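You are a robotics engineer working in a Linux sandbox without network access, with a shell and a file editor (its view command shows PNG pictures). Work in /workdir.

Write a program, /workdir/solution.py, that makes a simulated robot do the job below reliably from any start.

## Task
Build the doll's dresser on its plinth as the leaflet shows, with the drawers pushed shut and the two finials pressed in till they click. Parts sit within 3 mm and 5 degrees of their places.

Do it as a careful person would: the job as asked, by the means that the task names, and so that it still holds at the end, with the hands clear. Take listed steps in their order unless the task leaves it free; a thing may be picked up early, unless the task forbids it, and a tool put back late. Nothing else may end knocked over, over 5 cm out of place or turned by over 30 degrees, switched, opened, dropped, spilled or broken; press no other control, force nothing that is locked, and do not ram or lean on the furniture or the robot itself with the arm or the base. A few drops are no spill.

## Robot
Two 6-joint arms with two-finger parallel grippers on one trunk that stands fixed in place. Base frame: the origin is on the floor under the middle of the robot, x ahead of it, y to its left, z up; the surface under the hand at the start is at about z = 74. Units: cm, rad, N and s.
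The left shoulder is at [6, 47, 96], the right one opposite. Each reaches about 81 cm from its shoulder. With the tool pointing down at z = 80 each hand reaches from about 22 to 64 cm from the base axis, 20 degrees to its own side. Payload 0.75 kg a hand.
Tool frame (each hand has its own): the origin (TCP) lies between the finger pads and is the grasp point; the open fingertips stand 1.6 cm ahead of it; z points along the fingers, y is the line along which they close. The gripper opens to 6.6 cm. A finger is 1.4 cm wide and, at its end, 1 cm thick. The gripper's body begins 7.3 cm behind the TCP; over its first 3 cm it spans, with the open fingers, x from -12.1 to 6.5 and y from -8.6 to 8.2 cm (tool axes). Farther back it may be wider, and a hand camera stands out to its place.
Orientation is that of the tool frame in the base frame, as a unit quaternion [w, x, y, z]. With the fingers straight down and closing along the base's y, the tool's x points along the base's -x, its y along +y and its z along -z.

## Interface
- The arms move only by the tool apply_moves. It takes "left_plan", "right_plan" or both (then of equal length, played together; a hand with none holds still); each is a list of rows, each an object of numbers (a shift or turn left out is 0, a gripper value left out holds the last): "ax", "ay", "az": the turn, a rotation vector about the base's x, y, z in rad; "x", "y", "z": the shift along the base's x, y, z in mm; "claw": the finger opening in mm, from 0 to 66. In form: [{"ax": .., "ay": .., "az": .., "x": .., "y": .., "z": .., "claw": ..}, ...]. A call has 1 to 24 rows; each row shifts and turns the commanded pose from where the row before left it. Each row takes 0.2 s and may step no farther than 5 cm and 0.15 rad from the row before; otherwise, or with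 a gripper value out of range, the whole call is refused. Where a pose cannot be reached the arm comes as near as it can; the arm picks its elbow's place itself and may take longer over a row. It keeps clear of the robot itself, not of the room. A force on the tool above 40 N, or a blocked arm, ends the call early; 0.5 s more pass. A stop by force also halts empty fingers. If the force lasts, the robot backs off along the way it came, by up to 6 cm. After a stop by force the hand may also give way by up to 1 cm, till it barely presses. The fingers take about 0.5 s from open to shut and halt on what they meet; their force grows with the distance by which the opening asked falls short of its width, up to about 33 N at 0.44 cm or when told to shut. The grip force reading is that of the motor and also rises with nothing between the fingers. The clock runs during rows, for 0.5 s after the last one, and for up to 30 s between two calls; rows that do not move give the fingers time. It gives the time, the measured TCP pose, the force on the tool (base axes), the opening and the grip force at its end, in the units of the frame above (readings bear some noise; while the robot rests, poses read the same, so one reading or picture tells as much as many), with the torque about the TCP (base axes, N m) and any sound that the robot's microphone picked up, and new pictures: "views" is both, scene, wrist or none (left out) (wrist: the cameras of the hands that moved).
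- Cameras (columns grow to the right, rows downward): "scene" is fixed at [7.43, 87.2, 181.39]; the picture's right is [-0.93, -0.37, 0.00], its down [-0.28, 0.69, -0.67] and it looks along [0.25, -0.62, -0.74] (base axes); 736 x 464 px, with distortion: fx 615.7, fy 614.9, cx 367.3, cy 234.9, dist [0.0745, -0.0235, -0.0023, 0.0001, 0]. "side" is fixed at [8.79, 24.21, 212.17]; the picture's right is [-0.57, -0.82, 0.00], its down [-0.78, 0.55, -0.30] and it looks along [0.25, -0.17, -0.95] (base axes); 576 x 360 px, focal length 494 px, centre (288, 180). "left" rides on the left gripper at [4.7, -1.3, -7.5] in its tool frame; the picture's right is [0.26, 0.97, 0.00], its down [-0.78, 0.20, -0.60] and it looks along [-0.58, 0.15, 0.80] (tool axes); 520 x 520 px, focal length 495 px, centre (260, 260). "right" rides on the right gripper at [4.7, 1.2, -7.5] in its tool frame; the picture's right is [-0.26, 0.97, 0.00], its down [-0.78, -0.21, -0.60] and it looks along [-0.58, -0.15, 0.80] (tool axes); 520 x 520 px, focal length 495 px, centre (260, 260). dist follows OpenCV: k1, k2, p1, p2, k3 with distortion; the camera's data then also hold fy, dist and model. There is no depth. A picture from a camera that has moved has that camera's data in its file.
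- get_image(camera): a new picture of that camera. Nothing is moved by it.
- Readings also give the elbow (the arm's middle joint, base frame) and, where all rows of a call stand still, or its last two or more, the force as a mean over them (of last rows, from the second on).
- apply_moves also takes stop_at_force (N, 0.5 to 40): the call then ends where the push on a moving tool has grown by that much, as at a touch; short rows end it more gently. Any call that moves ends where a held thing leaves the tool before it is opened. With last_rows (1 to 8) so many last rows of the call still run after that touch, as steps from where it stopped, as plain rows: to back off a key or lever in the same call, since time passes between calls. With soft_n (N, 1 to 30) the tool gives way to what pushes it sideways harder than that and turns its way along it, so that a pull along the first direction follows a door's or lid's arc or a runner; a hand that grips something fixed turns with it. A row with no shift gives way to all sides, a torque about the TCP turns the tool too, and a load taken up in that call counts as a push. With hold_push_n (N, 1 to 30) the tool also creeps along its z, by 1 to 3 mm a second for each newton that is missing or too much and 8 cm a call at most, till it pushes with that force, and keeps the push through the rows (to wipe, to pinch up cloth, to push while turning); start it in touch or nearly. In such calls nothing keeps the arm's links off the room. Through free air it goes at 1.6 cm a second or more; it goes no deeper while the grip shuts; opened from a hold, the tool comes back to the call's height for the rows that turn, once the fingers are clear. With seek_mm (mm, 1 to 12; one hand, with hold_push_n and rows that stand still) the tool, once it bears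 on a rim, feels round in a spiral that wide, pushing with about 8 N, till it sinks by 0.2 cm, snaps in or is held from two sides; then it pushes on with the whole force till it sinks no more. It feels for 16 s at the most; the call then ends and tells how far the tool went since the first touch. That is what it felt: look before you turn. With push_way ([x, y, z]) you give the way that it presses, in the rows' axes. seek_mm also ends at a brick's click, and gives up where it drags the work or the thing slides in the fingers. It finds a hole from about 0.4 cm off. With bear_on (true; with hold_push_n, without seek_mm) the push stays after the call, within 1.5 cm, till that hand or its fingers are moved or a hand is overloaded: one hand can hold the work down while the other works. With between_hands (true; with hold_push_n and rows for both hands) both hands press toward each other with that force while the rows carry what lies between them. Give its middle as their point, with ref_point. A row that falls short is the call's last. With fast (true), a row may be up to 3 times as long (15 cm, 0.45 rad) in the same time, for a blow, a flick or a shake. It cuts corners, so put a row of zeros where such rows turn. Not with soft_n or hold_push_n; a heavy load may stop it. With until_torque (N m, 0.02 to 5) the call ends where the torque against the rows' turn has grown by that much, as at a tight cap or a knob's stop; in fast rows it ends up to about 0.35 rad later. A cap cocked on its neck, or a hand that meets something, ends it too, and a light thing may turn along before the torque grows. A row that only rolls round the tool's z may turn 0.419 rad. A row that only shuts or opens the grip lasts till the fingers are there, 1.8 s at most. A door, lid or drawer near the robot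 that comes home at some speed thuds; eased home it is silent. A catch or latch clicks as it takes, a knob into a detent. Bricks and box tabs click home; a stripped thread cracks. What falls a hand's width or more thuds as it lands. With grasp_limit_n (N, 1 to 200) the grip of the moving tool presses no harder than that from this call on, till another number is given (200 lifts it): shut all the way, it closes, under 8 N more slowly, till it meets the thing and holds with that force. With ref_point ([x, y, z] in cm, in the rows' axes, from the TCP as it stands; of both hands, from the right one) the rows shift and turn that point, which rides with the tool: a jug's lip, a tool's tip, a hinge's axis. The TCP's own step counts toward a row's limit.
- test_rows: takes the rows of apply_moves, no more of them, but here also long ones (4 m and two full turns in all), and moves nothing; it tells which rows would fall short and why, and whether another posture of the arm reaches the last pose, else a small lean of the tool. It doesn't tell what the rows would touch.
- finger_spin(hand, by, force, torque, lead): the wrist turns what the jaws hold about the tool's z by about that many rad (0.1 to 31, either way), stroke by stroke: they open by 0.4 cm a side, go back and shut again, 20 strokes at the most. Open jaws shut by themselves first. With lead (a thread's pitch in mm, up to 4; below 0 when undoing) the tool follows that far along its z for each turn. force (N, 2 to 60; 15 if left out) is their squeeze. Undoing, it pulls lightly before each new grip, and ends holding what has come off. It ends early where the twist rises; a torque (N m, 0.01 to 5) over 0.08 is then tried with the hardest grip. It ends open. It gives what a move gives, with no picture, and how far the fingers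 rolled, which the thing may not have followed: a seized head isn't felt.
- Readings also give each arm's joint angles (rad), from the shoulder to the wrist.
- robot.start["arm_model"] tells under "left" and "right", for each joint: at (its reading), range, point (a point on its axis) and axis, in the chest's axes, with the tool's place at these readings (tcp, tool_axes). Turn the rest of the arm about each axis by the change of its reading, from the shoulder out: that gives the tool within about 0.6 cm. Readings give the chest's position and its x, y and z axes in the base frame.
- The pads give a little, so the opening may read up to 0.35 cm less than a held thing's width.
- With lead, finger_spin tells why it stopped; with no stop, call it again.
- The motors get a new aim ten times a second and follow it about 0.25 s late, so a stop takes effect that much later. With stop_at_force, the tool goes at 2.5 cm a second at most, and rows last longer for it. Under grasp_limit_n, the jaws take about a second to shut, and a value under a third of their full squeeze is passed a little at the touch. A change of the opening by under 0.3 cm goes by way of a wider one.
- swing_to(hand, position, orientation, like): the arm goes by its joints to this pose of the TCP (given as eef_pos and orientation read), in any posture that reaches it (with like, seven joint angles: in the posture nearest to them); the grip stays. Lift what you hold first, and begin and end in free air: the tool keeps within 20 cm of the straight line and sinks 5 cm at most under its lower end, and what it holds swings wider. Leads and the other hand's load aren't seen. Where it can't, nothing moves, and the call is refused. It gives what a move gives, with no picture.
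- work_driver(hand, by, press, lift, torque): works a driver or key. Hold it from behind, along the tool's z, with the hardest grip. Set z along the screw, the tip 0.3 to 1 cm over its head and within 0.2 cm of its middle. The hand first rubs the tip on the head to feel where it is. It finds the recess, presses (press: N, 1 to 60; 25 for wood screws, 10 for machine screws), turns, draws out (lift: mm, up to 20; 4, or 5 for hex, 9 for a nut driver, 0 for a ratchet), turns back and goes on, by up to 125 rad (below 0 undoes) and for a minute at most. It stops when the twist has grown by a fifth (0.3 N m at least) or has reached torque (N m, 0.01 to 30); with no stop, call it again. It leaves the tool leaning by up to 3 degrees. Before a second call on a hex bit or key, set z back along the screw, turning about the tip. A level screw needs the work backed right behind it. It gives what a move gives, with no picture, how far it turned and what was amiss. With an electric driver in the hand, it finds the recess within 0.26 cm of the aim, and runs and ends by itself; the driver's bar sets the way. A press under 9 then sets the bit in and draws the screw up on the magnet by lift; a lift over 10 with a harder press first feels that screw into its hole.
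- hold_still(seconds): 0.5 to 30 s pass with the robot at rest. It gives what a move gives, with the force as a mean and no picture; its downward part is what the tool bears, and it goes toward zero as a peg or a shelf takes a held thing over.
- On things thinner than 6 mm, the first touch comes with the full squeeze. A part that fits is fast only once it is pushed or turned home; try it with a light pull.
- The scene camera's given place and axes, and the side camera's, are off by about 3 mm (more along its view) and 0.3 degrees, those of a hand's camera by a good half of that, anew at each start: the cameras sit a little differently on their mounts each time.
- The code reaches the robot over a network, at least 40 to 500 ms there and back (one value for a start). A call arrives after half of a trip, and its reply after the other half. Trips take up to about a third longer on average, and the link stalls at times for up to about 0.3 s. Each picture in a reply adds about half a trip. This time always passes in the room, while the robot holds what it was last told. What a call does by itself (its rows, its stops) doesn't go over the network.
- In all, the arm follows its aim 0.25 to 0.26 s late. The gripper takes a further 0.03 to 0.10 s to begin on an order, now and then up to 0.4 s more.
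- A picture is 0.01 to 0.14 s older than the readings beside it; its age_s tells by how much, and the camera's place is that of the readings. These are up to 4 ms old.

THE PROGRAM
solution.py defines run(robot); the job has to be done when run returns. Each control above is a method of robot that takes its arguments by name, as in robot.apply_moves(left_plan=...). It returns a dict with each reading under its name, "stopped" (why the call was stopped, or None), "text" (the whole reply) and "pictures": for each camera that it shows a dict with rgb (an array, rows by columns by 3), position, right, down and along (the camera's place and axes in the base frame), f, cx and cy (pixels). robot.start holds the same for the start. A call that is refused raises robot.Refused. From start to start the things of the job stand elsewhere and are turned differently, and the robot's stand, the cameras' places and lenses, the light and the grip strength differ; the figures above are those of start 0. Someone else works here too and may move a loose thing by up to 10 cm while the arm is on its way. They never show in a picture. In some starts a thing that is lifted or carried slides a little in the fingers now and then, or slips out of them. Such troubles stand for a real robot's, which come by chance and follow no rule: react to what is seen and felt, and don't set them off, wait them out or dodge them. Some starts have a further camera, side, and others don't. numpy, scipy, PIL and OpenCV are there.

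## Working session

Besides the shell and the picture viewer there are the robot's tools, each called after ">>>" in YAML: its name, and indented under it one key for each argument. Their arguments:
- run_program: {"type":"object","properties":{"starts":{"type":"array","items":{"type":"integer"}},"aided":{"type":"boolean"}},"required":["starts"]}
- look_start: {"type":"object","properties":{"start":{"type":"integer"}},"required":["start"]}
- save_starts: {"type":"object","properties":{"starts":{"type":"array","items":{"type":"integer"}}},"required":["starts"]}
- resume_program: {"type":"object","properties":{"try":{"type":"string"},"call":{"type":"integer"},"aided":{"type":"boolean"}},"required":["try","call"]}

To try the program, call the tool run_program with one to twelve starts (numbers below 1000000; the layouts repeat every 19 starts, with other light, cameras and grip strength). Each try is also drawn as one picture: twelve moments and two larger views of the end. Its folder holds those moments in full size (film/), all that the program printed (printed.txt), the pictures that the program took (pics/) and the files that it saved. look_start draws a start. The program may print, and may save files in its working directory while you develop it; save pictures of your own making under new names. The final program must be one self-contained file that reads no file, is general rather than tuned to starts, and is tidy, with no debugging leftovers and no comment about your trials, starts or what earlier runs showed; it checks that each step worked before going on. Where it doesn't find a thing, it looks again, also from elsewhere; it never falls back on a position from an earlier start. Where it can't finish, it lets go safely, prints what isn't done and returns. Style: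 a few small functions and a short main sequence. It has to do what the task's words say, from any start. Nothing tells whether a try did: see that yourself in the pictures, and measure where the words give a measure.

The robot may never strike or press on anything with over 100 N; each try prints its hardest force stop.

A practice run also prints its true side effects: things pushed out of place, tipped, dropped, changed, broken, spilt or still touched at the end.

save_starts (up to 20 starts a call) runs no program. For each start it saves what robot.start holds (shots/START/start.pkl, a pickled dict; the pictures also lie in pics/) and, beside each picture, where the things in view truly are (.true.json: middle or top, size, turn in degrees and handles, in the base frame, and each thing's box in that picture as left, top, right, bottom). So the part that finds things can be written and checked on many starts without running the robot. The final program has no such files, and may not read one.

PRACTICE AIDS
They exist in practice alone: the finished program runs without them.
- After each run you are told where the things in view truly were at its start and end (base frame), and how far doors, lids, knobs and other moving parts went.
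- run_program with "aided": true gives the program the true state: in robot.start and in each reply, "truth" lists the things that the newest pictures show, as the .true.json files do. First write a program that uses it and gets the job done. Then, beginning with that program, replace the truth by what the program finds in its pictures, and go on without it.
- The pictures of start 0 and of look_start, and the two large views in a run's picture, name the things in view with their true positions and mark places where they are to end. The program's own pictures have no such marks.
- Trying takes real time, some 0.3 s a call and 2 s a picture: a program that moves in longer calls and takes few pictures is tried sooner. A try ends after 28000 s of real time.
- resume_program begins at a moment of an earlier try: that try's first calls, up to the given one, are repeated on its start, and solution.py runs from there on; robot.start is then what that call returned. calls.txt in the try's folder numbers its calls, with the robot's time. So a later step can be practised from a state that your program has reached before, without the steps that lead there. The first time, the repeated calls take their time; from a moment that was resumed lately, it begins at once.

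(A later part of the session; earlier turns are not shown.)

```bash
cd /workdir && cat src/d_arm.py src/e_vision.py
```

```text
# ---------------------------------------------------------------- arms

UPPER_ARM, FOREARM, HAND = np.array([5.955, 0, 30]), 30, 19.98
JOINT_RANGE = np.array([(-2.9, -1.7, .45, -2.9, .25, -2.9), (2.9, 1.22, 2.75, 2.9, 1.95, 2.9)])
JOINT_STOPS = JOINT_RANGE + np.outer((-1, 1), (.1, .025, .1, .1, .1, .1))
STIFFNESS = np.array([5000, 26500, 22000, 1000, 4300, 900])
SAG_BY_LEVER = np.array([0, 1.85, 1.5, 9, 5.5, 0]) * 1e-4
FRICTION = np.array([5.3, 3.3, 4, 1.3, 1.2, 3.6]) * 1e-3
DRIFT = spread(.004, .006, .006, .012, .012, .012, .1, .1, .1)
OPEN, EMPTY = 6.6, .15


class Arm:
    """error: what to add to the six joint readings and to the shoulder's place to get the true ones.
    order: the joint angles last asked for, from which the soft joints rest off by sag, friction and trim.
    trim: what is learnt from the misses, in a lasting part and one for the present posture."""

    def __init__(self, robot, name, kit):
        start, self.robot, self.name, self.kit = robot.start, robot, name, kit
        self.sign = -1 if name == "left" else 1
        self.base = inv(kit) @ shift(*start["chest position"]) @ shift(6, -47 * self.sign)
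        self.error = self.home = np.zeros(9)
        self.doubt = spread(.015, .015, .02, .05, .05, .05, .6, .6, .6)
        self.other, self.order, self.trim, self.clicked = None, None, np.zeros((2, 6)), False
        self.read(start)
        mount = inv(kit @ self.where) @ camera_pose(start["pictures"][name])
        self.camera = Thing("camera", mount, spread(.15, .15, .2, .003, .003, .003), self)

    def read(self, reply):
        """Takes in the coarse joint readings, refined by the finer one of the tool's place."""
        coarse = np.delete(reply[self.name + "_joint angles"], 2)
        axes, places, T = self.chain(coarse)
        off = place(inv(self.kit), reply[self.name + "_eef_pos"]) + self.error[6:] - T[:3, 3]
        self.reading = coarse + np.linalg.pinv(np.cross(axes, T[:3, 3] - places).T) @ off
        self.opening = reply[self.name + "_opening"]
        self.where = self.tool(self.angles)

    @property
    def calibrated(self):
        return self.camera.pose is not self.camera.home

    @property
    def angles(self):
        return self.reading + self.error[:6]

    def chain(self, q):
        """The axes and places of the six joints at the angles q, and the tool's pose."""
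        R, at = self.base[:3, :3], self.base[:3, 3] + self.error[6:] + np.zeros(np.shape(q)[:-1] + (3,))
        axes, places = [], []
        links = (0 * Z, UPPER_ARM, FOREARM * Z, 0 * Z, 0 * Z, HAND * Z)
        for j, (axis, link) in enumerate(zip((self.sign * Z, Y, Y, self.sign * Z, Y, self.sign * Z), links)):
            R = R @ rotation(axis, q[..., j])
            axes.append(R @ axis)
            places.append(at)
            at = at + R @ link
        return np.stack(axes, -2), np.stack(places, -2), pose(at, R)

    def tool(self, q):
        return self.chain(q)[2]

    def solve(self, T):
        """The joint angles that bring the tool to T; not numbers where there are none."""
        T = inv(shift(*self.error[6:]) @ self.base) @ T
        x, y, z = np.moveaxis(T[..., :3, 3] - HAND * T[..., :3, 2], -1, 0)
        upper, kink = norm(UPPER_ARM), np.arctan2(UPPER_ARM[0], UPPER_ARM[2])
        bend = np.arccos(np.clip((x * x + y * y + z * z - upper ** 2 - FOREARM ** 2) / (2 * upper * FOREARM), -1, 1))
        waist = np.arctan2(y, x)
        lean = np.arctan2(np.hypot(x, y), z) - np.arctan2(FOREARM * np.sin(bend), upper + FOREARM * np.cos(bend))
        W = rotation(Y, -lean - bend) @ rotation(Z, -waist) @ T[..., :3, :3]
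        q = np.stack([self.sign * waist, lean - kink, bend + kink, self.sign * np.arctan2(W[..., 1, 2], W[..., 0, 2]),
                      np.arccos(np.clip(W[..., 2, 2], -1, 1)), self.sign * np.arctan2(W[..., 2, 1], -W[..., 2, 0])], -1)
        return np.where(((q > JOINT_STOPS[0]) & (q < JOINT_STOPS[1])).all(-1, keepdims=True), q, np.nan)

    def twists(self):
        """How the tool shifts and turns with each of the nine errors."""
        axes, places, T = self.chain(self.angles)
        return np.c_[np.c_[np.cross(axes, T[:3, 3] - places), axes].T, np.eye(6, 3)]

    def from_home(self):
        return self.error - self.home

    def nudge(self, step):
        self.error = self.error + step
        self.where = self.tool(self.angles)

    def parts(self):
        """What the cameras may see of this hand."""
        fingers = [Thing((name, side), shift(y=side * self.opening / 2), holder=self)
                   for name in ("fingertip", "finger") for side in (-1, 1)]
        return fingers + [Thing("hand", np.eye(4), holder=self)]

    def sag(self, q):
        """How far the arm's weight turns each joint from its order."""
        axes, places, T = self.chain(q)
        hand = T[..., None, :3, :] @ (-.8, 0, -10, 1) - places
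        forearm, upper_arm = [(places[..., [j], :] - places) * (np.arange(6) < j)[:, None] for j in (3, 2)]
        return SAG_BY_LEVER * (np.cross(1.1 * hand + forearm + upper_arm, -Z) * axes).sum(-1)

    def at_ease(self):
        """The order under which the joints stay where they are and push nowhere."""
        return self.reading - self.sag(self.angles) - self.trim.sum(0)

    def get_in_step(self):
        """Makes the standing order known again, as it is not at the start or after a stop."""
        if self.order is None:
            order = self.at_ease()
            T = self.kit @ shift(*-self.error[6:]) @ self.tool(order)
            try:
                self.read(self.robot.swing_to(
                    hand=self.name, position=T[:3, 3].tolist(), like=np.insert(order, 2, 0).tolist(),
                    orientation=np.roll(Rotation.from_matrix(T[:3, :3]).as_quat(), 1).tolist()))
                self.order = order
            except self.robot.Refused:
                self.order = self.reading

    def rows(self, orders):
        """The rows of apply_moves that lead from the standing order through these."""
        poses, rows = self.kit @ self.tool(np.vstack([self.order, orders])), []
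        for A, B in zip(poses, poses[1:]):
            step = step_to(A, B)
            count = int(max(norm(step[:3]) / 4.9, norm(step[3:]) / .145)) + 1
            row = step * (10, 10, 10, 1, 1, 1) / count
            rows += [dict(zip(("x", "y", "z", "ax", "ay", "az"), row.tolist()))] * count
        return rows

    def send(self, orders, opening=None, wait=1):
        """Fingers that are to close do so at once, fingers that are to open only at the end."""
        self.get_in_step()
        rows = self.rows(orders) + [{"x": 0}] * wait
        if opening is not None:
            first = 0 if opening < self.opening else len(rows) - wait - 1
            rows[first:] = [dict(row, claw=10 * opening) for row in rows[first:]]
        for part in np.array_split(rows, (len(rows) + 23) // 24):
            before, self.order = self.reading, None
            reply = self.robot.apply_moves(**{self.name + "_plan": list(part)})
            self.read(reply)
            self.other.read(reply)
            self.clicked |= bool(re.search("heard.*(snap|click)", reply["text"]))
            self.doubt = self.doubt + DRIFT * norm((self.reading - before) * (1, 1, 1, .5, .5, .5))
            if reply["stopped"] or "out of reach" in reply["text"]:
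                raise Mishap(f"the {self.name} arm stopped: {reply['stopped'] or 'out of reach'}")
        self.order = orders[-1]

    def follow(self, path, force=None, opening=None):
        """Moves through true joint angles, a row each, leading each joint by its friction.
        With a force, it ends pushing so; without, it is in free air and learns its trim."""
        path, rows = np.vstack([self.angles, path]), np.arange(len(path))
        heading = np.clip((path[np.minimum(rows + 3, len(rows))] - path[np.maximum(rows - 4, 0)]) / .002, -1, 1)
        sag = self.sag(path[1:])
        self.trim[1] *= np.exp(-norm(path[-1] - path[0]) / .4)
        orders = path[1:] - self.error[:6] - sag - self.trim.sum(0) + (FRICTION + .4 * abs(sag)) * heading
        if force is not None:
            orders += (rows[:, None] + 1) / len(rows) * (force @ self.twists()[:3, :6]) / STIFFNESS
        self.send(orders, opening)
        if norm(step_to(self.where, self.tool(path[-1]))[:3]) > 1.5:
            self.order = None
            raise Mishap(f"the {self.name} arm was held up")
        if force is None:
            miss = np.clip(self.angles - path[-1], -.012, .012)
            self.trim = self.trim + [.1 * miss * (abs(heading[-1]) == 1), .4 * miss]

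    def line(self, pace, T, *onward):
        """The joint path of a straight move to T, in rows of about pace, and of a row to each onward pose."""
        step = step_to(self.where, T)
        count = int(max(norm(step[:3]), 12 * norm(step[3:])) / pace) + 2
        path = self.solve(np.array([moved(self.where, step * share) for share in eased(count)] + [*onward]))
        if not (abs(np.diff(np.vstack([self.angles, path]), axis=0)) < .5).all():
            raise Mishap(f"the {self.name} arm cannot go straight there")
        return path

    def go(self, T, opening=None):
        self.follow(self.line(.7, T), opening=opening)

    def slide(self, T, force=0 * Z):
        """Moves slowly and straight while in touch with something."""
        self.follow(self.line(.3, T), force)

    def run_up(self, T, way, within, opening=None, length=.65):
        """Comes to T along way, and again till the readings show the tool on that line."""
        for attempt in range(5):
            self.follow(self.line(.5, *[shift(*-way * length * k) @ T for k in (1, .7, .4, .15, 0)]), opening=opening)
            miss, opening = step_to(self.where, T), None
            if norm(np.r_[np.cross(miss[:3], way), 4 * miss[3:]]) < within * (1 + attempt / 5):
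                return

    def grip(self, opening):
        self.send([self.at_ease()], opening, wait=4)


def eased(count):
    share = np.arange(1, count + 1) / count
    return share - np.sin(2 * np.pi * share) / (2 * np.pi) * .5


# ---------------------------------------------------------------- seeing

Drawing = collections.namedtuple("Drawing", "near face colours normals patches owners hidden")
Edges = collections.namedtuple("Edges", "owner point normal tints contrast clarity width")
HUE_FIRST = np.eye(3) - .6 / 3


def camera_pose(picture):
    axes = Rotation.from_matrix(np.array([picture[k] for k in ("right", "down", "along")]).T)
    return pose(picture["position"], axes.as_matrix())


class View:
    """A picture without distortion, and the camera (a Thing) that took it."""

    def __init__(self, picture, camera):
        self.rgb, self.camera, self.f = picture["rgb"], camera, picture["f"]
        self.centre = np.array([picture["cx"], picture["cy"]]) - .5
        if "dist" in picture:
            lens = [np.array([(self.f, 0, self.centre[0]), (0, fy, self.centre[1]), (0, 0, 1)])
                    for fy in (picture["fy"], self.f)]
            self.rgb = cv2.undistort(self.rgb, lens[0], np.array(picture["dist"]), None, lens[1])
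        self.size = np.array(self.rgb.shape[1::-1])

    def halved(self):
        rgb = cv2.resize(self.rgb, None, fx=.5, fy=.5, interpolation=cv2.INTER_AREA)
        return View(dict(rgb=rgb, f=self.f / 2, **dict(zip(("cx", "cy"), (self.centre + .5) / 2))), self.camera)

    def pixels(self, local):
        return local[..., :2] / local[..., 2:] * self.f + self.centre

    def project(self, points):
        return self.pixels(place(inv(self.camera.where), points))

    def on_plane(self, pixel, height):
        """Where the ray through a pixel meets a level plane."""
        C = self.camera.where
        ray = C[:3, :3] @ np.append((pixel - self.centre) / self.f, 1)
        return C[:3, 3] + ray * (height - C[2, 3]) / ray[2]


def before_lens(corners, nearest=1.5):
    if corners[:, 2].min() > nearest:
        return corners
    kept = []
    for a, b in zip(corners, np.roll(corners, -1, 0)):
        kept += [a] if a[2] > nearest else []
        kept += [a + (b - a) * (nearest - a[2]) / (b[2] - a[2])] if (a[2] > nearest) != (b[2] > nearest) else []
    return np.reshape(kept, (-1, 3))


def draw(view, things):
    """Which face each pixel should show (0: none), its inverse depth, and where the robot is in the way."""
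    near, face = np.zeros(view.size[::-1], np.float32), np.zeros(view.size[::-1], np.int32)
    u, v = [((np.arange(n) - c) / view.f).astype(np.float32) for n, c in zip(view.size, view.centre)]
    colours, facing, patches, owners = [np.full((1, 3), np.nan)], [np.zeros((1, 3))], [[0]], [-1]
    for index, thing in enumerate(things):
        shape, M = thing.shape, inv(view.camera.where) @ thing.where
        normals, first = shape.normals @ M[:3, :3].T, len(owners)
        offsets = (normals * place(M, shape.anchors)).sum(1)
        colours.append(shape.colours * (.6 + .4 * shape.normals @ thing.where[2, :3]).clip(.35)[:, None])
        facing.append(normals)
        patches.append(first + shape.patches)
        owners += [index] * len(normals)
        corners = place(M, shape.starts)
        if (corners[:, :2] > corners[:, 2:] * (u[-1], v[-1])).all(0).any() or \
                (corners[:, :2] < corners[:, 2:] * (u[0], v[0])).all(0).any():
            continue
        for i in np.flatnonzero(offsets < -1e-6):
            rings = [view.pixels(r) for r in (before_lens(place(M, r)) for r in shape.rings[i]) if len(r) > 2]
            if not rings:
                continue
            (x0, y0), (x1, y1) = np.clip([rings[0].min(0), rings[0].max(0) + 2], 0, view.size).astype(int)
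            if x1 > x0 and y1 > y0:
                outline = [np.round((r - (x0, y0)) * 16).astype(np.int32) for r in rings]
                inside = cv2.fillPoly(np.zeros((y1 - y0, x1 - x0), np.uint8), outline, 1, shift=4)
                a, b, c = (normals[i] / offsets[i]).astype(np.float32)
                plane = a * u[x0:x1] + (b * v[y0:y1, None] + c)
                front = (inside > 0) & (plane > near[y0:y1, x0:x1])
                near[y0:y1, x0:x1][front], face[y0:y1, x0:x1][front] = plane[front], first + i
    owners = np.array(owners)
    robot = np.array([is_robot(thing) for thing in things] + [False])[owners][face]
    hidden = cv2.dilate(robot.astype(np.uint8), np.ones((11, 11))) > 0
    return Drawing(near, face, np.vstack(colours), np.vstack(facing), np.concatenate(patches), owners, hidden)


def is_robot(thing):
    return thing.holder is not None and thing.doubt is None


def tint(rgb):
    """Colour without brightness, as two numbers."""
    r, g, b = np.moveaxis(np.log(np.float32(rgb) + 12), -1, 0)
    return np.stack([r - g, (r + g) / 2 - b], -1)


def edge_samples(view, shape, M):
    """Points along the edges of a shape that stands at M before the camera, about 5 pixels apart,
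    with the number of the edge that each lies on."""
    ends = [view.pixels(np.maximum(place(M, end), (-np.inf, -np.inf, 5))) for end in (shape.starts, shape.ends)]
    counts = np.clip(norm(ends[1] - ends[0], axis=1) / 5 + .6, 0, 150).astype(int)
    edge = np.repeat(np.arange(len(counts)), counts)
    share = (np.arange(len(edge)) - np.repeat(np.cumsum(counts) - counts, counts) + .5) / counts[edge]
    return shape.starts[edge] + share[:, None] * (shape.ends - shape.starts)[edge], edge


def visible_edges(view, things):
    """Points on the things' edges that the view should show, with the colours on their two sides.
    Inside corners are left out, as shadows blur them."""
    drawing, found = draw(view, things), []
    patch = drawing.patches[drawing.face]
    for index, thing in enumerate(things):
        if is_robot(thing) or thing.name == "table":
            continue
        shape, M = thing.shape, inv(view.camera.where) @ thing.where
        points, edge = edge_samples(view, shape, M)
        local = place(M, points)
        at = view.pixels(np.maximum(local, (-np.inf, -np.inf, 1)))
        keep = (local[:, 2] > 2) & (at > 5).all(1) & (at < view.size - 6).all(1)
        points, edge, local, at = points[keep], edge[keep], local[keep], at[keep]
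        along = unit(shape.ends - shape.starts)[edge] @ M[:3, :3].T
        normal = unit(view.pixels(local + .01 * along) - at)[:, ::-1] * (-1, 1)
        far_in, inner, outer, far_out = [tuple(np.round(at + d * normal).astype(int).T[::-1])
                                         for d in (-2.5, -1.5, 1.5, 2.7)]
        own, beyond = shape.face_of[edge] + np.argmax(drawing.owners == index), drawing.face[outer]
        keep = (patch[inner] == drawing.patches[own]) & (patch[inner] == patch[far_in]) & ~drawing.hidden[inner]
        keep &= (patch[outer] != patch[inner]) & (patch[outer] == patch[far_out])
        keep &= ((drawing.normals[own] * local).sum(1) < 0) & (drawing.near[outer] * (local[:, 2] - .25) < 1)
        parallel = (drawing.normals[own] * drawing.normals[beyond]).sum(1) > .8
        keep &= ~parallel | (drawing.near[outer] * (local[:, 2] + .4) < 1) \
            | (norm(unit(drawing.colours[own]) - unit(drawing.colours[beyond]), axis=1) > .03)
        rays = np.c_[(np.transpose(far_out[::-1]) - view.centre) / view.f, np.ones(len(own))]
        proud = ((rays - drawing.near[far_out][:, None] * local) * drawing.normals[own]).sum(1)
        keep &= proud < 1e-5 + .1 * parallel * drawing.near[far_out]
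        found.append([a[keep] for a in (np.full(len(edge), index), points, at, normal, np.c_[drawing.face[far_in], beyond])])
    owner, points, at, normals, faces = map(np.concatenate, zip(*found))
    across = at[:, None, None] + np.multiply.outer((-1, 1), np.arange(3, 20))[..., None] * normals[:, None, None]
    across = np.clip(np.round(across).astype(int), 0, view.size - 1)
    widths = 3 + np.cumprod(patch[across[..., 1], across[..., 0]] == drawing.patches[faces, None], 2).sum(2).min(1)
    rays = unit(np.c_[(at - view.centre) / view.f, np.ones(len(at))])
    glancing = (drawing.normals[faces] * rays[:, None]).sum(2, keepdims=True) > -.15
    sides = np.where(glancing, np.nan, drawing.colours[faces])
    cast = (tint(view.rgb[::4, ::4]) - tint(drawing.colours)[drawing.face[::4, ::4]])[~drawing.hidden[::4, ::4]]
    tints = tint(sides) + np.nanmedian(np.vstack([cast, (0, 0)]), axis=0).clip(-.15, .15)
    contrast = np.nan_to_num(np.log((sides[:, 1] + 12) / (sides[:, 0] + 12))) @ HUE_FIRST
    hued = norm(tints[:, 0] - tints[:, 1], axis=1) > .2
    clarity = np.where(hued, 1, np.clip(2 * norm(contrast, axis=1), .12, .6))
    return Edges(owner, points, normals, tints, contrast, clarity, np.where(hued, np.inf, widths))


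def edge_points(things, edges):
    poses = np.array([thing.where for thing in things])[edges.owner]
    return (poses[:, :3, :3] @ edges.point[..., None])[..., 0] + poses[:, :3, 3]


def match(view, things, edges, radius):
    """For each edge point the best fitting edge of the picture within radius pixels, and its strength."""
    if not len(edges.owner):
        return np.zeros((0, 2)), np.zeros(0)
    at, steps = view.project(edge_points(things, edges)), np.arange(-radius - 2.5, radius + 2.51, .5)
    grid = np.float32(at[:, None] + steps[:, None] * edges.normal[:, None])
    smooth = cv2.GaussianBlur(np.float32(view.rgb), (0, 0), max(.7, radius / 10))
    colours = cv2.remap(smooth, grid, None, cv2.INTER_LINEAR, borderMode=cv2.BORDER_REPLICATE)
    change = (colours[:, 2:] - colours[:, :-2])[:, 3:-3]
    likeness = (unit(change / (colours[:, 4:-4] + 12) @ HUE_FIRST) * unit(edges.contrast)[:, None]).sum(2)
    clarity = edges.clarity[:, None]
    strength = norm(change, axis=2) * (clarity * np.maximum(likeness, 0) ** 2 + .3 * (1 - clarity))
    tints = tint(colours)
    leeway = .07 + .2 * np.square(edges.tints).sum(2)
    off_colour = sum(np.nan_to_num(np.square(side - edges.tints[:, [k]]).sum(2) / leeway[:, [k]])
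                     for k, side in enumerate((tints[:, :-10], tints[:, 10:])))
    before, here, after, offsets = strength[:, :-2], strength[:, 1:-1], strength[:, 2:], steps[5:-5]
    trust = np.maximum(np.exp(-off_colour), .1) * np.clip((here - 2) / 20, 0, 1.5)
    merit = ((here >= before) & (here > after)) * trust * np.exp(-(offsets / radius) ** 2)
    best = np.arange(len(at)), merit.argmax(1)
    between = .25 * (before - after)[best] / np.minimum((before + after - 2 * here)[best], -1e-6)
    offset = offsets[best[1]] + np.clip(between, -.5, .5)
    return at + offset[:, None] * edges.normal, (merit[best] > 0) * (edges.width >= radius) * np.minimum(trust[best], 1)


def misses_and_slopes(view, things, edges, targets, free):
    """How far in pixels each edge point lies off its match, and how that changes with each free number."""
    points, C = edge_points(things, edges), view.camera.where
    local = place(inv(C), points)
    miss = ((targets - view.pixels(local)) * edges.normal).sum(1)
    slope = np.c_[edges.normal, -(edges.normal * local[:, :2]).sum(1) / local[:, 2]] * view.f / local[:, 2:] @ C[:3, :3].T
    columns = []
    for body in free:
        carries = np.array([body in (thing, thing.holder) for thing in things], float)[edges.owner]
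        carries -= body in (view.camera, view.camera.holder)
        columns.append(carries[:, None] * np.c_[slope, np.cross(points - body.where[:3, 3], slope)] @ body.twists())
    return miss, np.hstack(columns)


def fit(views, things, free, rounds=((14, 9), (6, 4), (3,))):
    """Moves the free arms, cameras and things, within their doubts, till their edges lie on the pictures'.
    Gives the doubts that remain."""
    prior, cuts = block_diag(*[inv(body.doubt) for body in free]), np.cumsum([len(body.doubt) for body in free])
    for radii in rounds:
        outlines = [visible_edges(view, things) for view in views]
        for radius in radii:
            matches = [match(view, things, edges, radius) for view, edges in zip(views, outlines)]
            for _ in range(3):
                weight, pull = prior.copy(), -prior @ np.concatenate([body.from_home() for body in free])
                tally = np.zeros((2, len(things)))
                for view, edges, (targets, strength) in zip(views, outlines, matches):
                    miss, slopes = misses_and_slopes(view, things, edges, targets, free)
                    weighted = slopes.T * (strength / (1 + (miss / (radius / 5)) ** 2) / max(2, radius / 3) ** 2)
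                    weight, pull = weight + weighted @ slopes, pull + weighted @ miss
                    hits = (abs(miss) < 1.3) & (strength > .05)
                    tally += [np.bincount(edges.owner, edges.clarity * counted, len(things)) for counted in (1, hits)]
                for body, step in zip(free, np.split(np.linalg.solve(weight, pull), cuts)):
                    body.nudge(step)
    for thing, counts in zip(things, tally.T):
        thing.edges_in_view, thing.edges_found = counts
    doubts = inv(weight)
    return [doubts[end - len(body.doubt):end, end - len(body.doubt):end] for body, end in zip(free, cuts)]


def rough_aim(view, things, body):
    """The step of body, which carries the camera, that best lays a blurred drawing on the picture."""
    def detail(rgb):
        small = np.log(cv2.resize(rgb.astype(np.float32), None, fx=.5, fy=.5, interpolation=cv2.INTER_AREA) + 20)
        return cv2.GaussianBlur(small, (0, 0), .8) - cv2.GaussianBlur(small, (0, 0), 4)

    half, C = view.halved(), view.camera.where
    drawing = draw(half, things)
    riding = np.array([thing.holder is body for thing in things] + [False])[drawing.owners][drawing.face]
    usable = cv2.erode(np.uint8(~(drawing.hidden | riding))[::2, ::2], np.ones((5, 5)))[..., None]
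    expected = detail(np.nan_to_num(drawing.colours, nan=150)[drawing.face]) * usable
    actual = cv2.copyMakeBorder(detail(half.rgb) * usable, *[20] * 4, cv2.BORDER_CONSTANT)
    twists, ahead = body.twists(), C[:3, 3] + 30 * C[:3, 2] - body.where[:3, 3]
    slide = C[:3, :2].T @ (twists[:3] + np.cross(twists[3:].T, ahead).T) * -view.f / 4 / 30
    slopes = np.vstack([slide, np.degrees(C[:3, 2] @ twists[3:])])
    doubt = slopes @ body.doubt @ slopes.T + np.eye(3) * .3
    rolls = np.linspace(-2.4, 2.4, 9) * np.sqrt(doubt[2, 2])
    changes = np.array([(x, y, roll) for roll in rolls for y in range(-20, 21) for x in range(-20, 21)])
    rolled = [cv2.warpAffine(expected, cv2.getRotationMatrix2D(tuple(half.centre / 2), roll, 1), expected.shape[1::-1])
              for roll in rolls]
    merit = np.ravel([cv2.matchTemplate(actual, drawn, cv2.TM_CCORR) for drawn in rolled])
    merit *= np.exp(-(changes @ inv(doubt) * changes).sum(1) / 80)
    return body.doubt @ slopes.T @ inv(doubt) @ changes[merit.argmax()]
```

```bash
cd /workdir && cat src/f_cell.py
```

```text
# ---------------------------------------------------------------- finding things

RESTS = [turn(X, a) for a in (0, 180, 90, -90)] + [turn(Y, a) for a in (90, -90)]


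def resting_poses(shape, yaw_step):
    """The ways in which a part can lie on the mat, at the origin."""
    for rest in RESTS:
        corners = place(rest, shape.starts)
        height = -corners[:, 2].min()
        foot = np.ptp(corners[corners[:, 2] < .05 - height], axis=0)
        if foot[:2].max() > height and (foot[:2].min() > height or np.ptp(corners[:, 2]) < 1.5):
            yield from (shift(z=height) @ turn(Z, yaw) @ rest for yaw in range(0, 360, yaw_step))


def on_mat(point, margin=0):
    return (abs(point[..., :2] - (-6, 0)) < np.add((15, 34), margin)).all()


class Misfit:
    """Where a view shows other colours than the known things should give, and what would explain that."""

    def __init__(self, view, things):
        self.view = view.halved()
        self.drawing = draw(self.view, things)
        self.actual, expected = tint(self.view.rgb), tint(self.drawing.colours)[self.drawing.face]
        self.usable = (self.drawing.face > 0) & ~self.drawing.hidden
        for name in ("mat", "table"):
            ground = self.usable & np.isin(self.drawing.owners[self.drawing.face], [i for i, t in enumerate(things) if t.name == name])
            if ground.sum() > 2000:
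                expected[ground] += np.median((self.actual - expected)[ground], axis=0).clip(-.25, .25)
        self.error = np.where(self.usable, np.minimum(np.square(self.actual - expected).sum(2), .25), 0)

    def spots(self):
        """The middles of the patches on or near the mat that are not explained, the largest first."""
        patches = cv2.morphologyEx(np.uint8(self.error > .06), cv2.MORPH_OPEN, np.ones((4, 4)))
        _, _, stats, middles = cv2.connectedComponentsWithStats(patches)
        return [middles[i] for i in np.argsort(-stats[1:, 4]) + 1
                if stats[i, 4] > 40 and on_mat(self.view.on_plane(middles[i], 0), (2, 12))]

    def best_near(self, name, T, reach):
        """How much a part explains at best when slid from T by up to reach pixels, and its pose then."""
        drawing = draw(self.view, [Thing(name, T)])
        shown = np.uint8((drawing.face > 0) & ((drawing.near > .9 * self.drawing.near) | self.drawing.hidden))
        x, y, width, height = cv2.boundingRect(shown)
        if not width:
            return 0, T
        tints, gain = np.round(tint(drawing.colours)[drawing.face[y:y + height, x:x + width]] * 3), 0
        shown, window = shown[y:y + height, x:x + width] > 0, np.s_[y:y + height + 2 * reach, x:x + width + 2 * reach]
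        for kind in np.unique(tints[shown], axis=0):
            mask = shown & (tints == kind).all(2)
            colour = tint(drawing.colours)[drawing.face[y:y + height, x:x + width][mask]].mean(0)
            after = np.minimum(np.square(self.actual - colour).sum(2) * .5, .25) * self.usable
            gain = gain + cv2.matchTemplate(np.pad(np.float32(self.error - after), reach)[window], np.float32(mask), cv2.TM_CCORR)
        pixel = self.view.project(T[:3, 3]) + np.array(np.unravel_index(gain.argmax(), gain.shape))[::-1] - reach
        return gain.max(), pose(self.view.on_plane(pixel, T[2, 3]), T[:3, :3])


def find_kit(picture):
    """The kit's frame in the robot's, from the green mat and what is fixed on it, or None."""
    given, height = camera_pose(picture), 76.5
    view = View(picture, Thing("camera", given))
    grid = np.moveaxis(np.mgrid[0:110:.5, -80:80:.5, height:height + 1][..., 0], 0, -1)
    from_above = cv2.remap(view.rgb, np.float32(view.project(grid)), None, cv2.INTER_LINEAR)
    redness, yellowness = np.moveaxis(tint(from_above), -1, 0)
    green = np.float32((redness < -.12) & (yellowness > -.12) & (from_above[..., 1] > 35))
    outline, options = np.moveaxis(np.mgrid[-42:42:.5, -42:42:.5, 0:1][..., 0], 0, -1), []
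    for yaw in range(-45, 46):
        beyond = (abs(place(shift(6) @ turn(Z, -yaw), outline.reshape(-1, 3))[:, :2]) - (15, 34)).max(1)
        fits = cv2.matchTemplate(green, np.float32((beyond < 0) - 1. * ((beyond > 0) & (beyond < 3))).reshape(168, 168), cv2.TM_CCORR)
        options.append((fits.max(), yaw, *np.unravel_index(fits.argmax(), fits.shape)))
    _, yaw, row, column = max(options)
    view.camera.expect(inv(shift(*grid[row + 84, column + 84]) @ turn(Z, yaw)) @ given, spread(2, 2, 2, .01, .01, .03))
    things = [Thing(name, np.eye(4)) for name in ("mat", "table")] + [Thing(name, shift(*at)) for name, *at in HOLDERS]
    fit([view], things, [view.camera], ((8, 6), (4, 3), (3,)))
    kit = given @ inv(view.camera.pose)
    if sum(thing.edges_found - .4 * thing.edges_in_view for thing in things) > 0:
        return pose(kit[:3, 3], rotation(Z, np.arctan2(kit[1, 0], kit[0, 0])))


class Cell:
    """The arms and all that is known to be around them."""

    def __init__(self, robot, kit):
        self.robot, self.setbacks, self.views = robot, 0, []
        self.arms = left, right = [Arm(robot, name, kit) for name in ("left", "right")]
        left.other, right.other = right, left
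        self.fixtures = [Thing(name, np.eye(4)) for name in ("mat", "table")]
        self.keep_off = [Thing("platform", inv(kit)), Thing("leaflet", shift(11, 0, -1.8) @ turn(Y, 30))]
        self.parts = [Thing(name, shift(*at), IN_HOLDER) for name, *at in HOLDERS]
        self.parts[0].goal, self.parts[0].doubt = self.parts[0].pose, IN_PLACE

    @property
    def lost(self):
        return sorted(KIT - collections.Counter(part.name for part in self.parts))

    @property
    def held(self):
        return [part for part in self.parts if part.holder]

    @property
    def open_steps(self):
        return [step for step in STEPS if not self.built(step)]

    def built(self, step):
        return next((part for part in self.parts if np.array_equal(part.goal, step.goal)), None)

    def load(self, arm):
        return next((part for part in self.parts if part.holder is arm), None)

    def scenery(self, but=None):
        return self.fixtures + [part for part in self.parts if part is not but] + [p for arm in self.arms for p in arm.parts()]

    def obstacles(self, but=None):
        return self.fixtures + self.keep_off + [part for part in self.parts if part is not but and not part.holder]

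    def photo(self, arm):
        return View(self.robot.get_image(camera=arm.name)["pictures"][arm.name], arm.camera)

    def look(self, *arms):
        """Corrects the arms and the parts by new pictures of these arms' cameras."""
        self.study([self.photo(arm) for arm in arms])

    def study(self, views):
        self.views = views
        for view in views:
            self.align(view)
        for arm, doubt in zip(self.arms, fit(views, self.scenery(), self.arms + self.parts)):
            arm.home, arm.doubt = arm.error, doubt + .02 * DRIFT
        for view in views:
            self.tell_colours(view)

    def align(self, view):
        """Lays the drawing on a picture by the arm that took it, from several beginnings if it fits poorly."""
        arm, things, options = view.camera.holder, self.scenery(), []
        steps = [rough_aim(view, things, arm), np.zeros(9), *dice.multivariate_normal(np.zeros(9), 1.5 * arm.doubt, 10)]
        for error in arm.error + np.array(steps):
            arm.nudge(error - arm.error)
            fit([view], things, [arm], ((14, 8), (4, 3)))
            found, in_view = np.sum([(t.edges_found, t.edges_in_view) for t in things if t.holder is not arm], 0)
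            options.append((2.5 * found - in_view - 2 * arm.from_home() @ inv(arm.doubt) @ arm.from_home(), arm.error))
            if found > .65 * in_view:
                break
        arm.nudge(max(options, key=lambda option: option[0])[1] - arm.error)

    def tell_colours(self, view):
        """Names each loose drawer by the colour that its front has shown so far."""
        things, (redness, yellowness) = self.scenery(), np.moveaxis(tint(view.rgb), -1, 0)
        drawing, votes = draw(view, things), np.int8(redness > .55) - (yellowness < -.3)
        for index, part in enumerate(things):
            if part.name in DRAWERS and part.goal is None and part.seen:
                front = np.flatnonzero(drawing.owners == index)[:6]
                part.redness += votes[np.isin(drawing.face, front) & ~drawing.hidden].sum()
                part.name = DRAWERS[int(part.redness < 0)] if abs(part.redness) > 20 else part.name

    def calibrate(self, view):
        """Finds how a hand's camera sits on its mount, by the fingertips in its picture."""
        camera, fingers, options = view.camera, view.camera.holder.parts(), []
        fingers[0].doubt = fingers[1].doubt = IN_PLACE
        for x, y in itertools.product((0, -.25, .25), repeat=2):
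            camera.pose = camera.home @ shift(x, y)
            doubt, = fit([view], fingers, [camera], ((14, 9), (6, 4), (3,)))
            options.append((fingers[0].merit + fingers[1].merit, camera.pose, doubt))
        _, camera.pose, camera.doubt = max(options, key=lambda option: option[0])

    def fitting(self, views, candidates, but=None):
        """Those candidates whose edges can be laid on the pictures', the best first."""
        for part in candidates:
            fit(views, self.scenery(but) + [part], [part], ((10, 6), (4, 3)))
        return sorted([part for part in candidates if part.clearly_seen], key=lambda part: -part.merit)

    def resting_at(self, view, spot, height):
        """Where a point lies that is seen at a spot and is so high above the dresser, the mat or the table."""
        for part in sorted([part for part in self.parts if part.goal is not None], key=lambda part: -part.goal[2, 3]):
            at = view.on_plane(spot, part.goal[2, 3] + part.shape.high[2] + height)
            if part.shape.high[2] < 1 and (abs(at - part.goal[:3, 3]) < part.shape.high)[:2].all():
                return at
        at = view.on_plane(spot, height)
        return at if on_mat(at) else view.on_plane(spot, height - 1.8)

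    def identify(self, view, misfit, spot):
        """The lost part that explains a spot of the picture, in its holder, in the dresser or lying anyhow."""
        berths = [(name, shift(*at)) for name, *at in HOLDERS] + [(step.name, step.goal) for step in STEPS]
        for upright in (True, False):
            options = [(*misfit.best_near(name, T, 1), name) for name, T in berths if name in self.lost]
            for name in self.lost:
                for T in [T for T in resting_poses(SHAPES[name], 20) if (T[2, 2] > .9) == upright]:
                    T = pose(self.resting_at(misfit.view, spot, T[2, 3]), T[:3, :3])
                    options.append((*misfit.best_near(name, T, 20), name))
            options.sort(key=lambda option: -option[0])
            candidates = [Thing(name, T, ON_MAT) for gain, T, name in options[:5] if gain > 5]
            found = [(misfit.best_near(part.name, part.pose, 1)[0], part) for part in self.fitting([view], candidates)
                     if not any(part.overlaps(known) for known in self.parts)]
            gain, part = max(found, key=lambda pair: pair[0], default=(0, None))
            if gain > 5:
                return part

    def search(self, view):
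        """Looks in one picture for the lost parts."""
        tried = []
        while self.lost and len(tried) < 6:
            misfit = Misfit(view, self.scenery())
            spots = [spot for spot in misfit.spots() if all(norm(spot - old) > 12 for old in tried)]
            if not spots:
                return
            tried.append(spots[0])
            part = self.identify(view, misfit, spots[0])
            if part:
                part.home = part.pose
                self.parts.append(part)
                self.tell_colours(view)

    def seek(self, parts):
        """Takes parts for lost, and looks for them in the last pictures."""
        self.parts = [part for part in self.parts if part not in parts]
        for view in self.views if parts else ():
            self.search(view)
```

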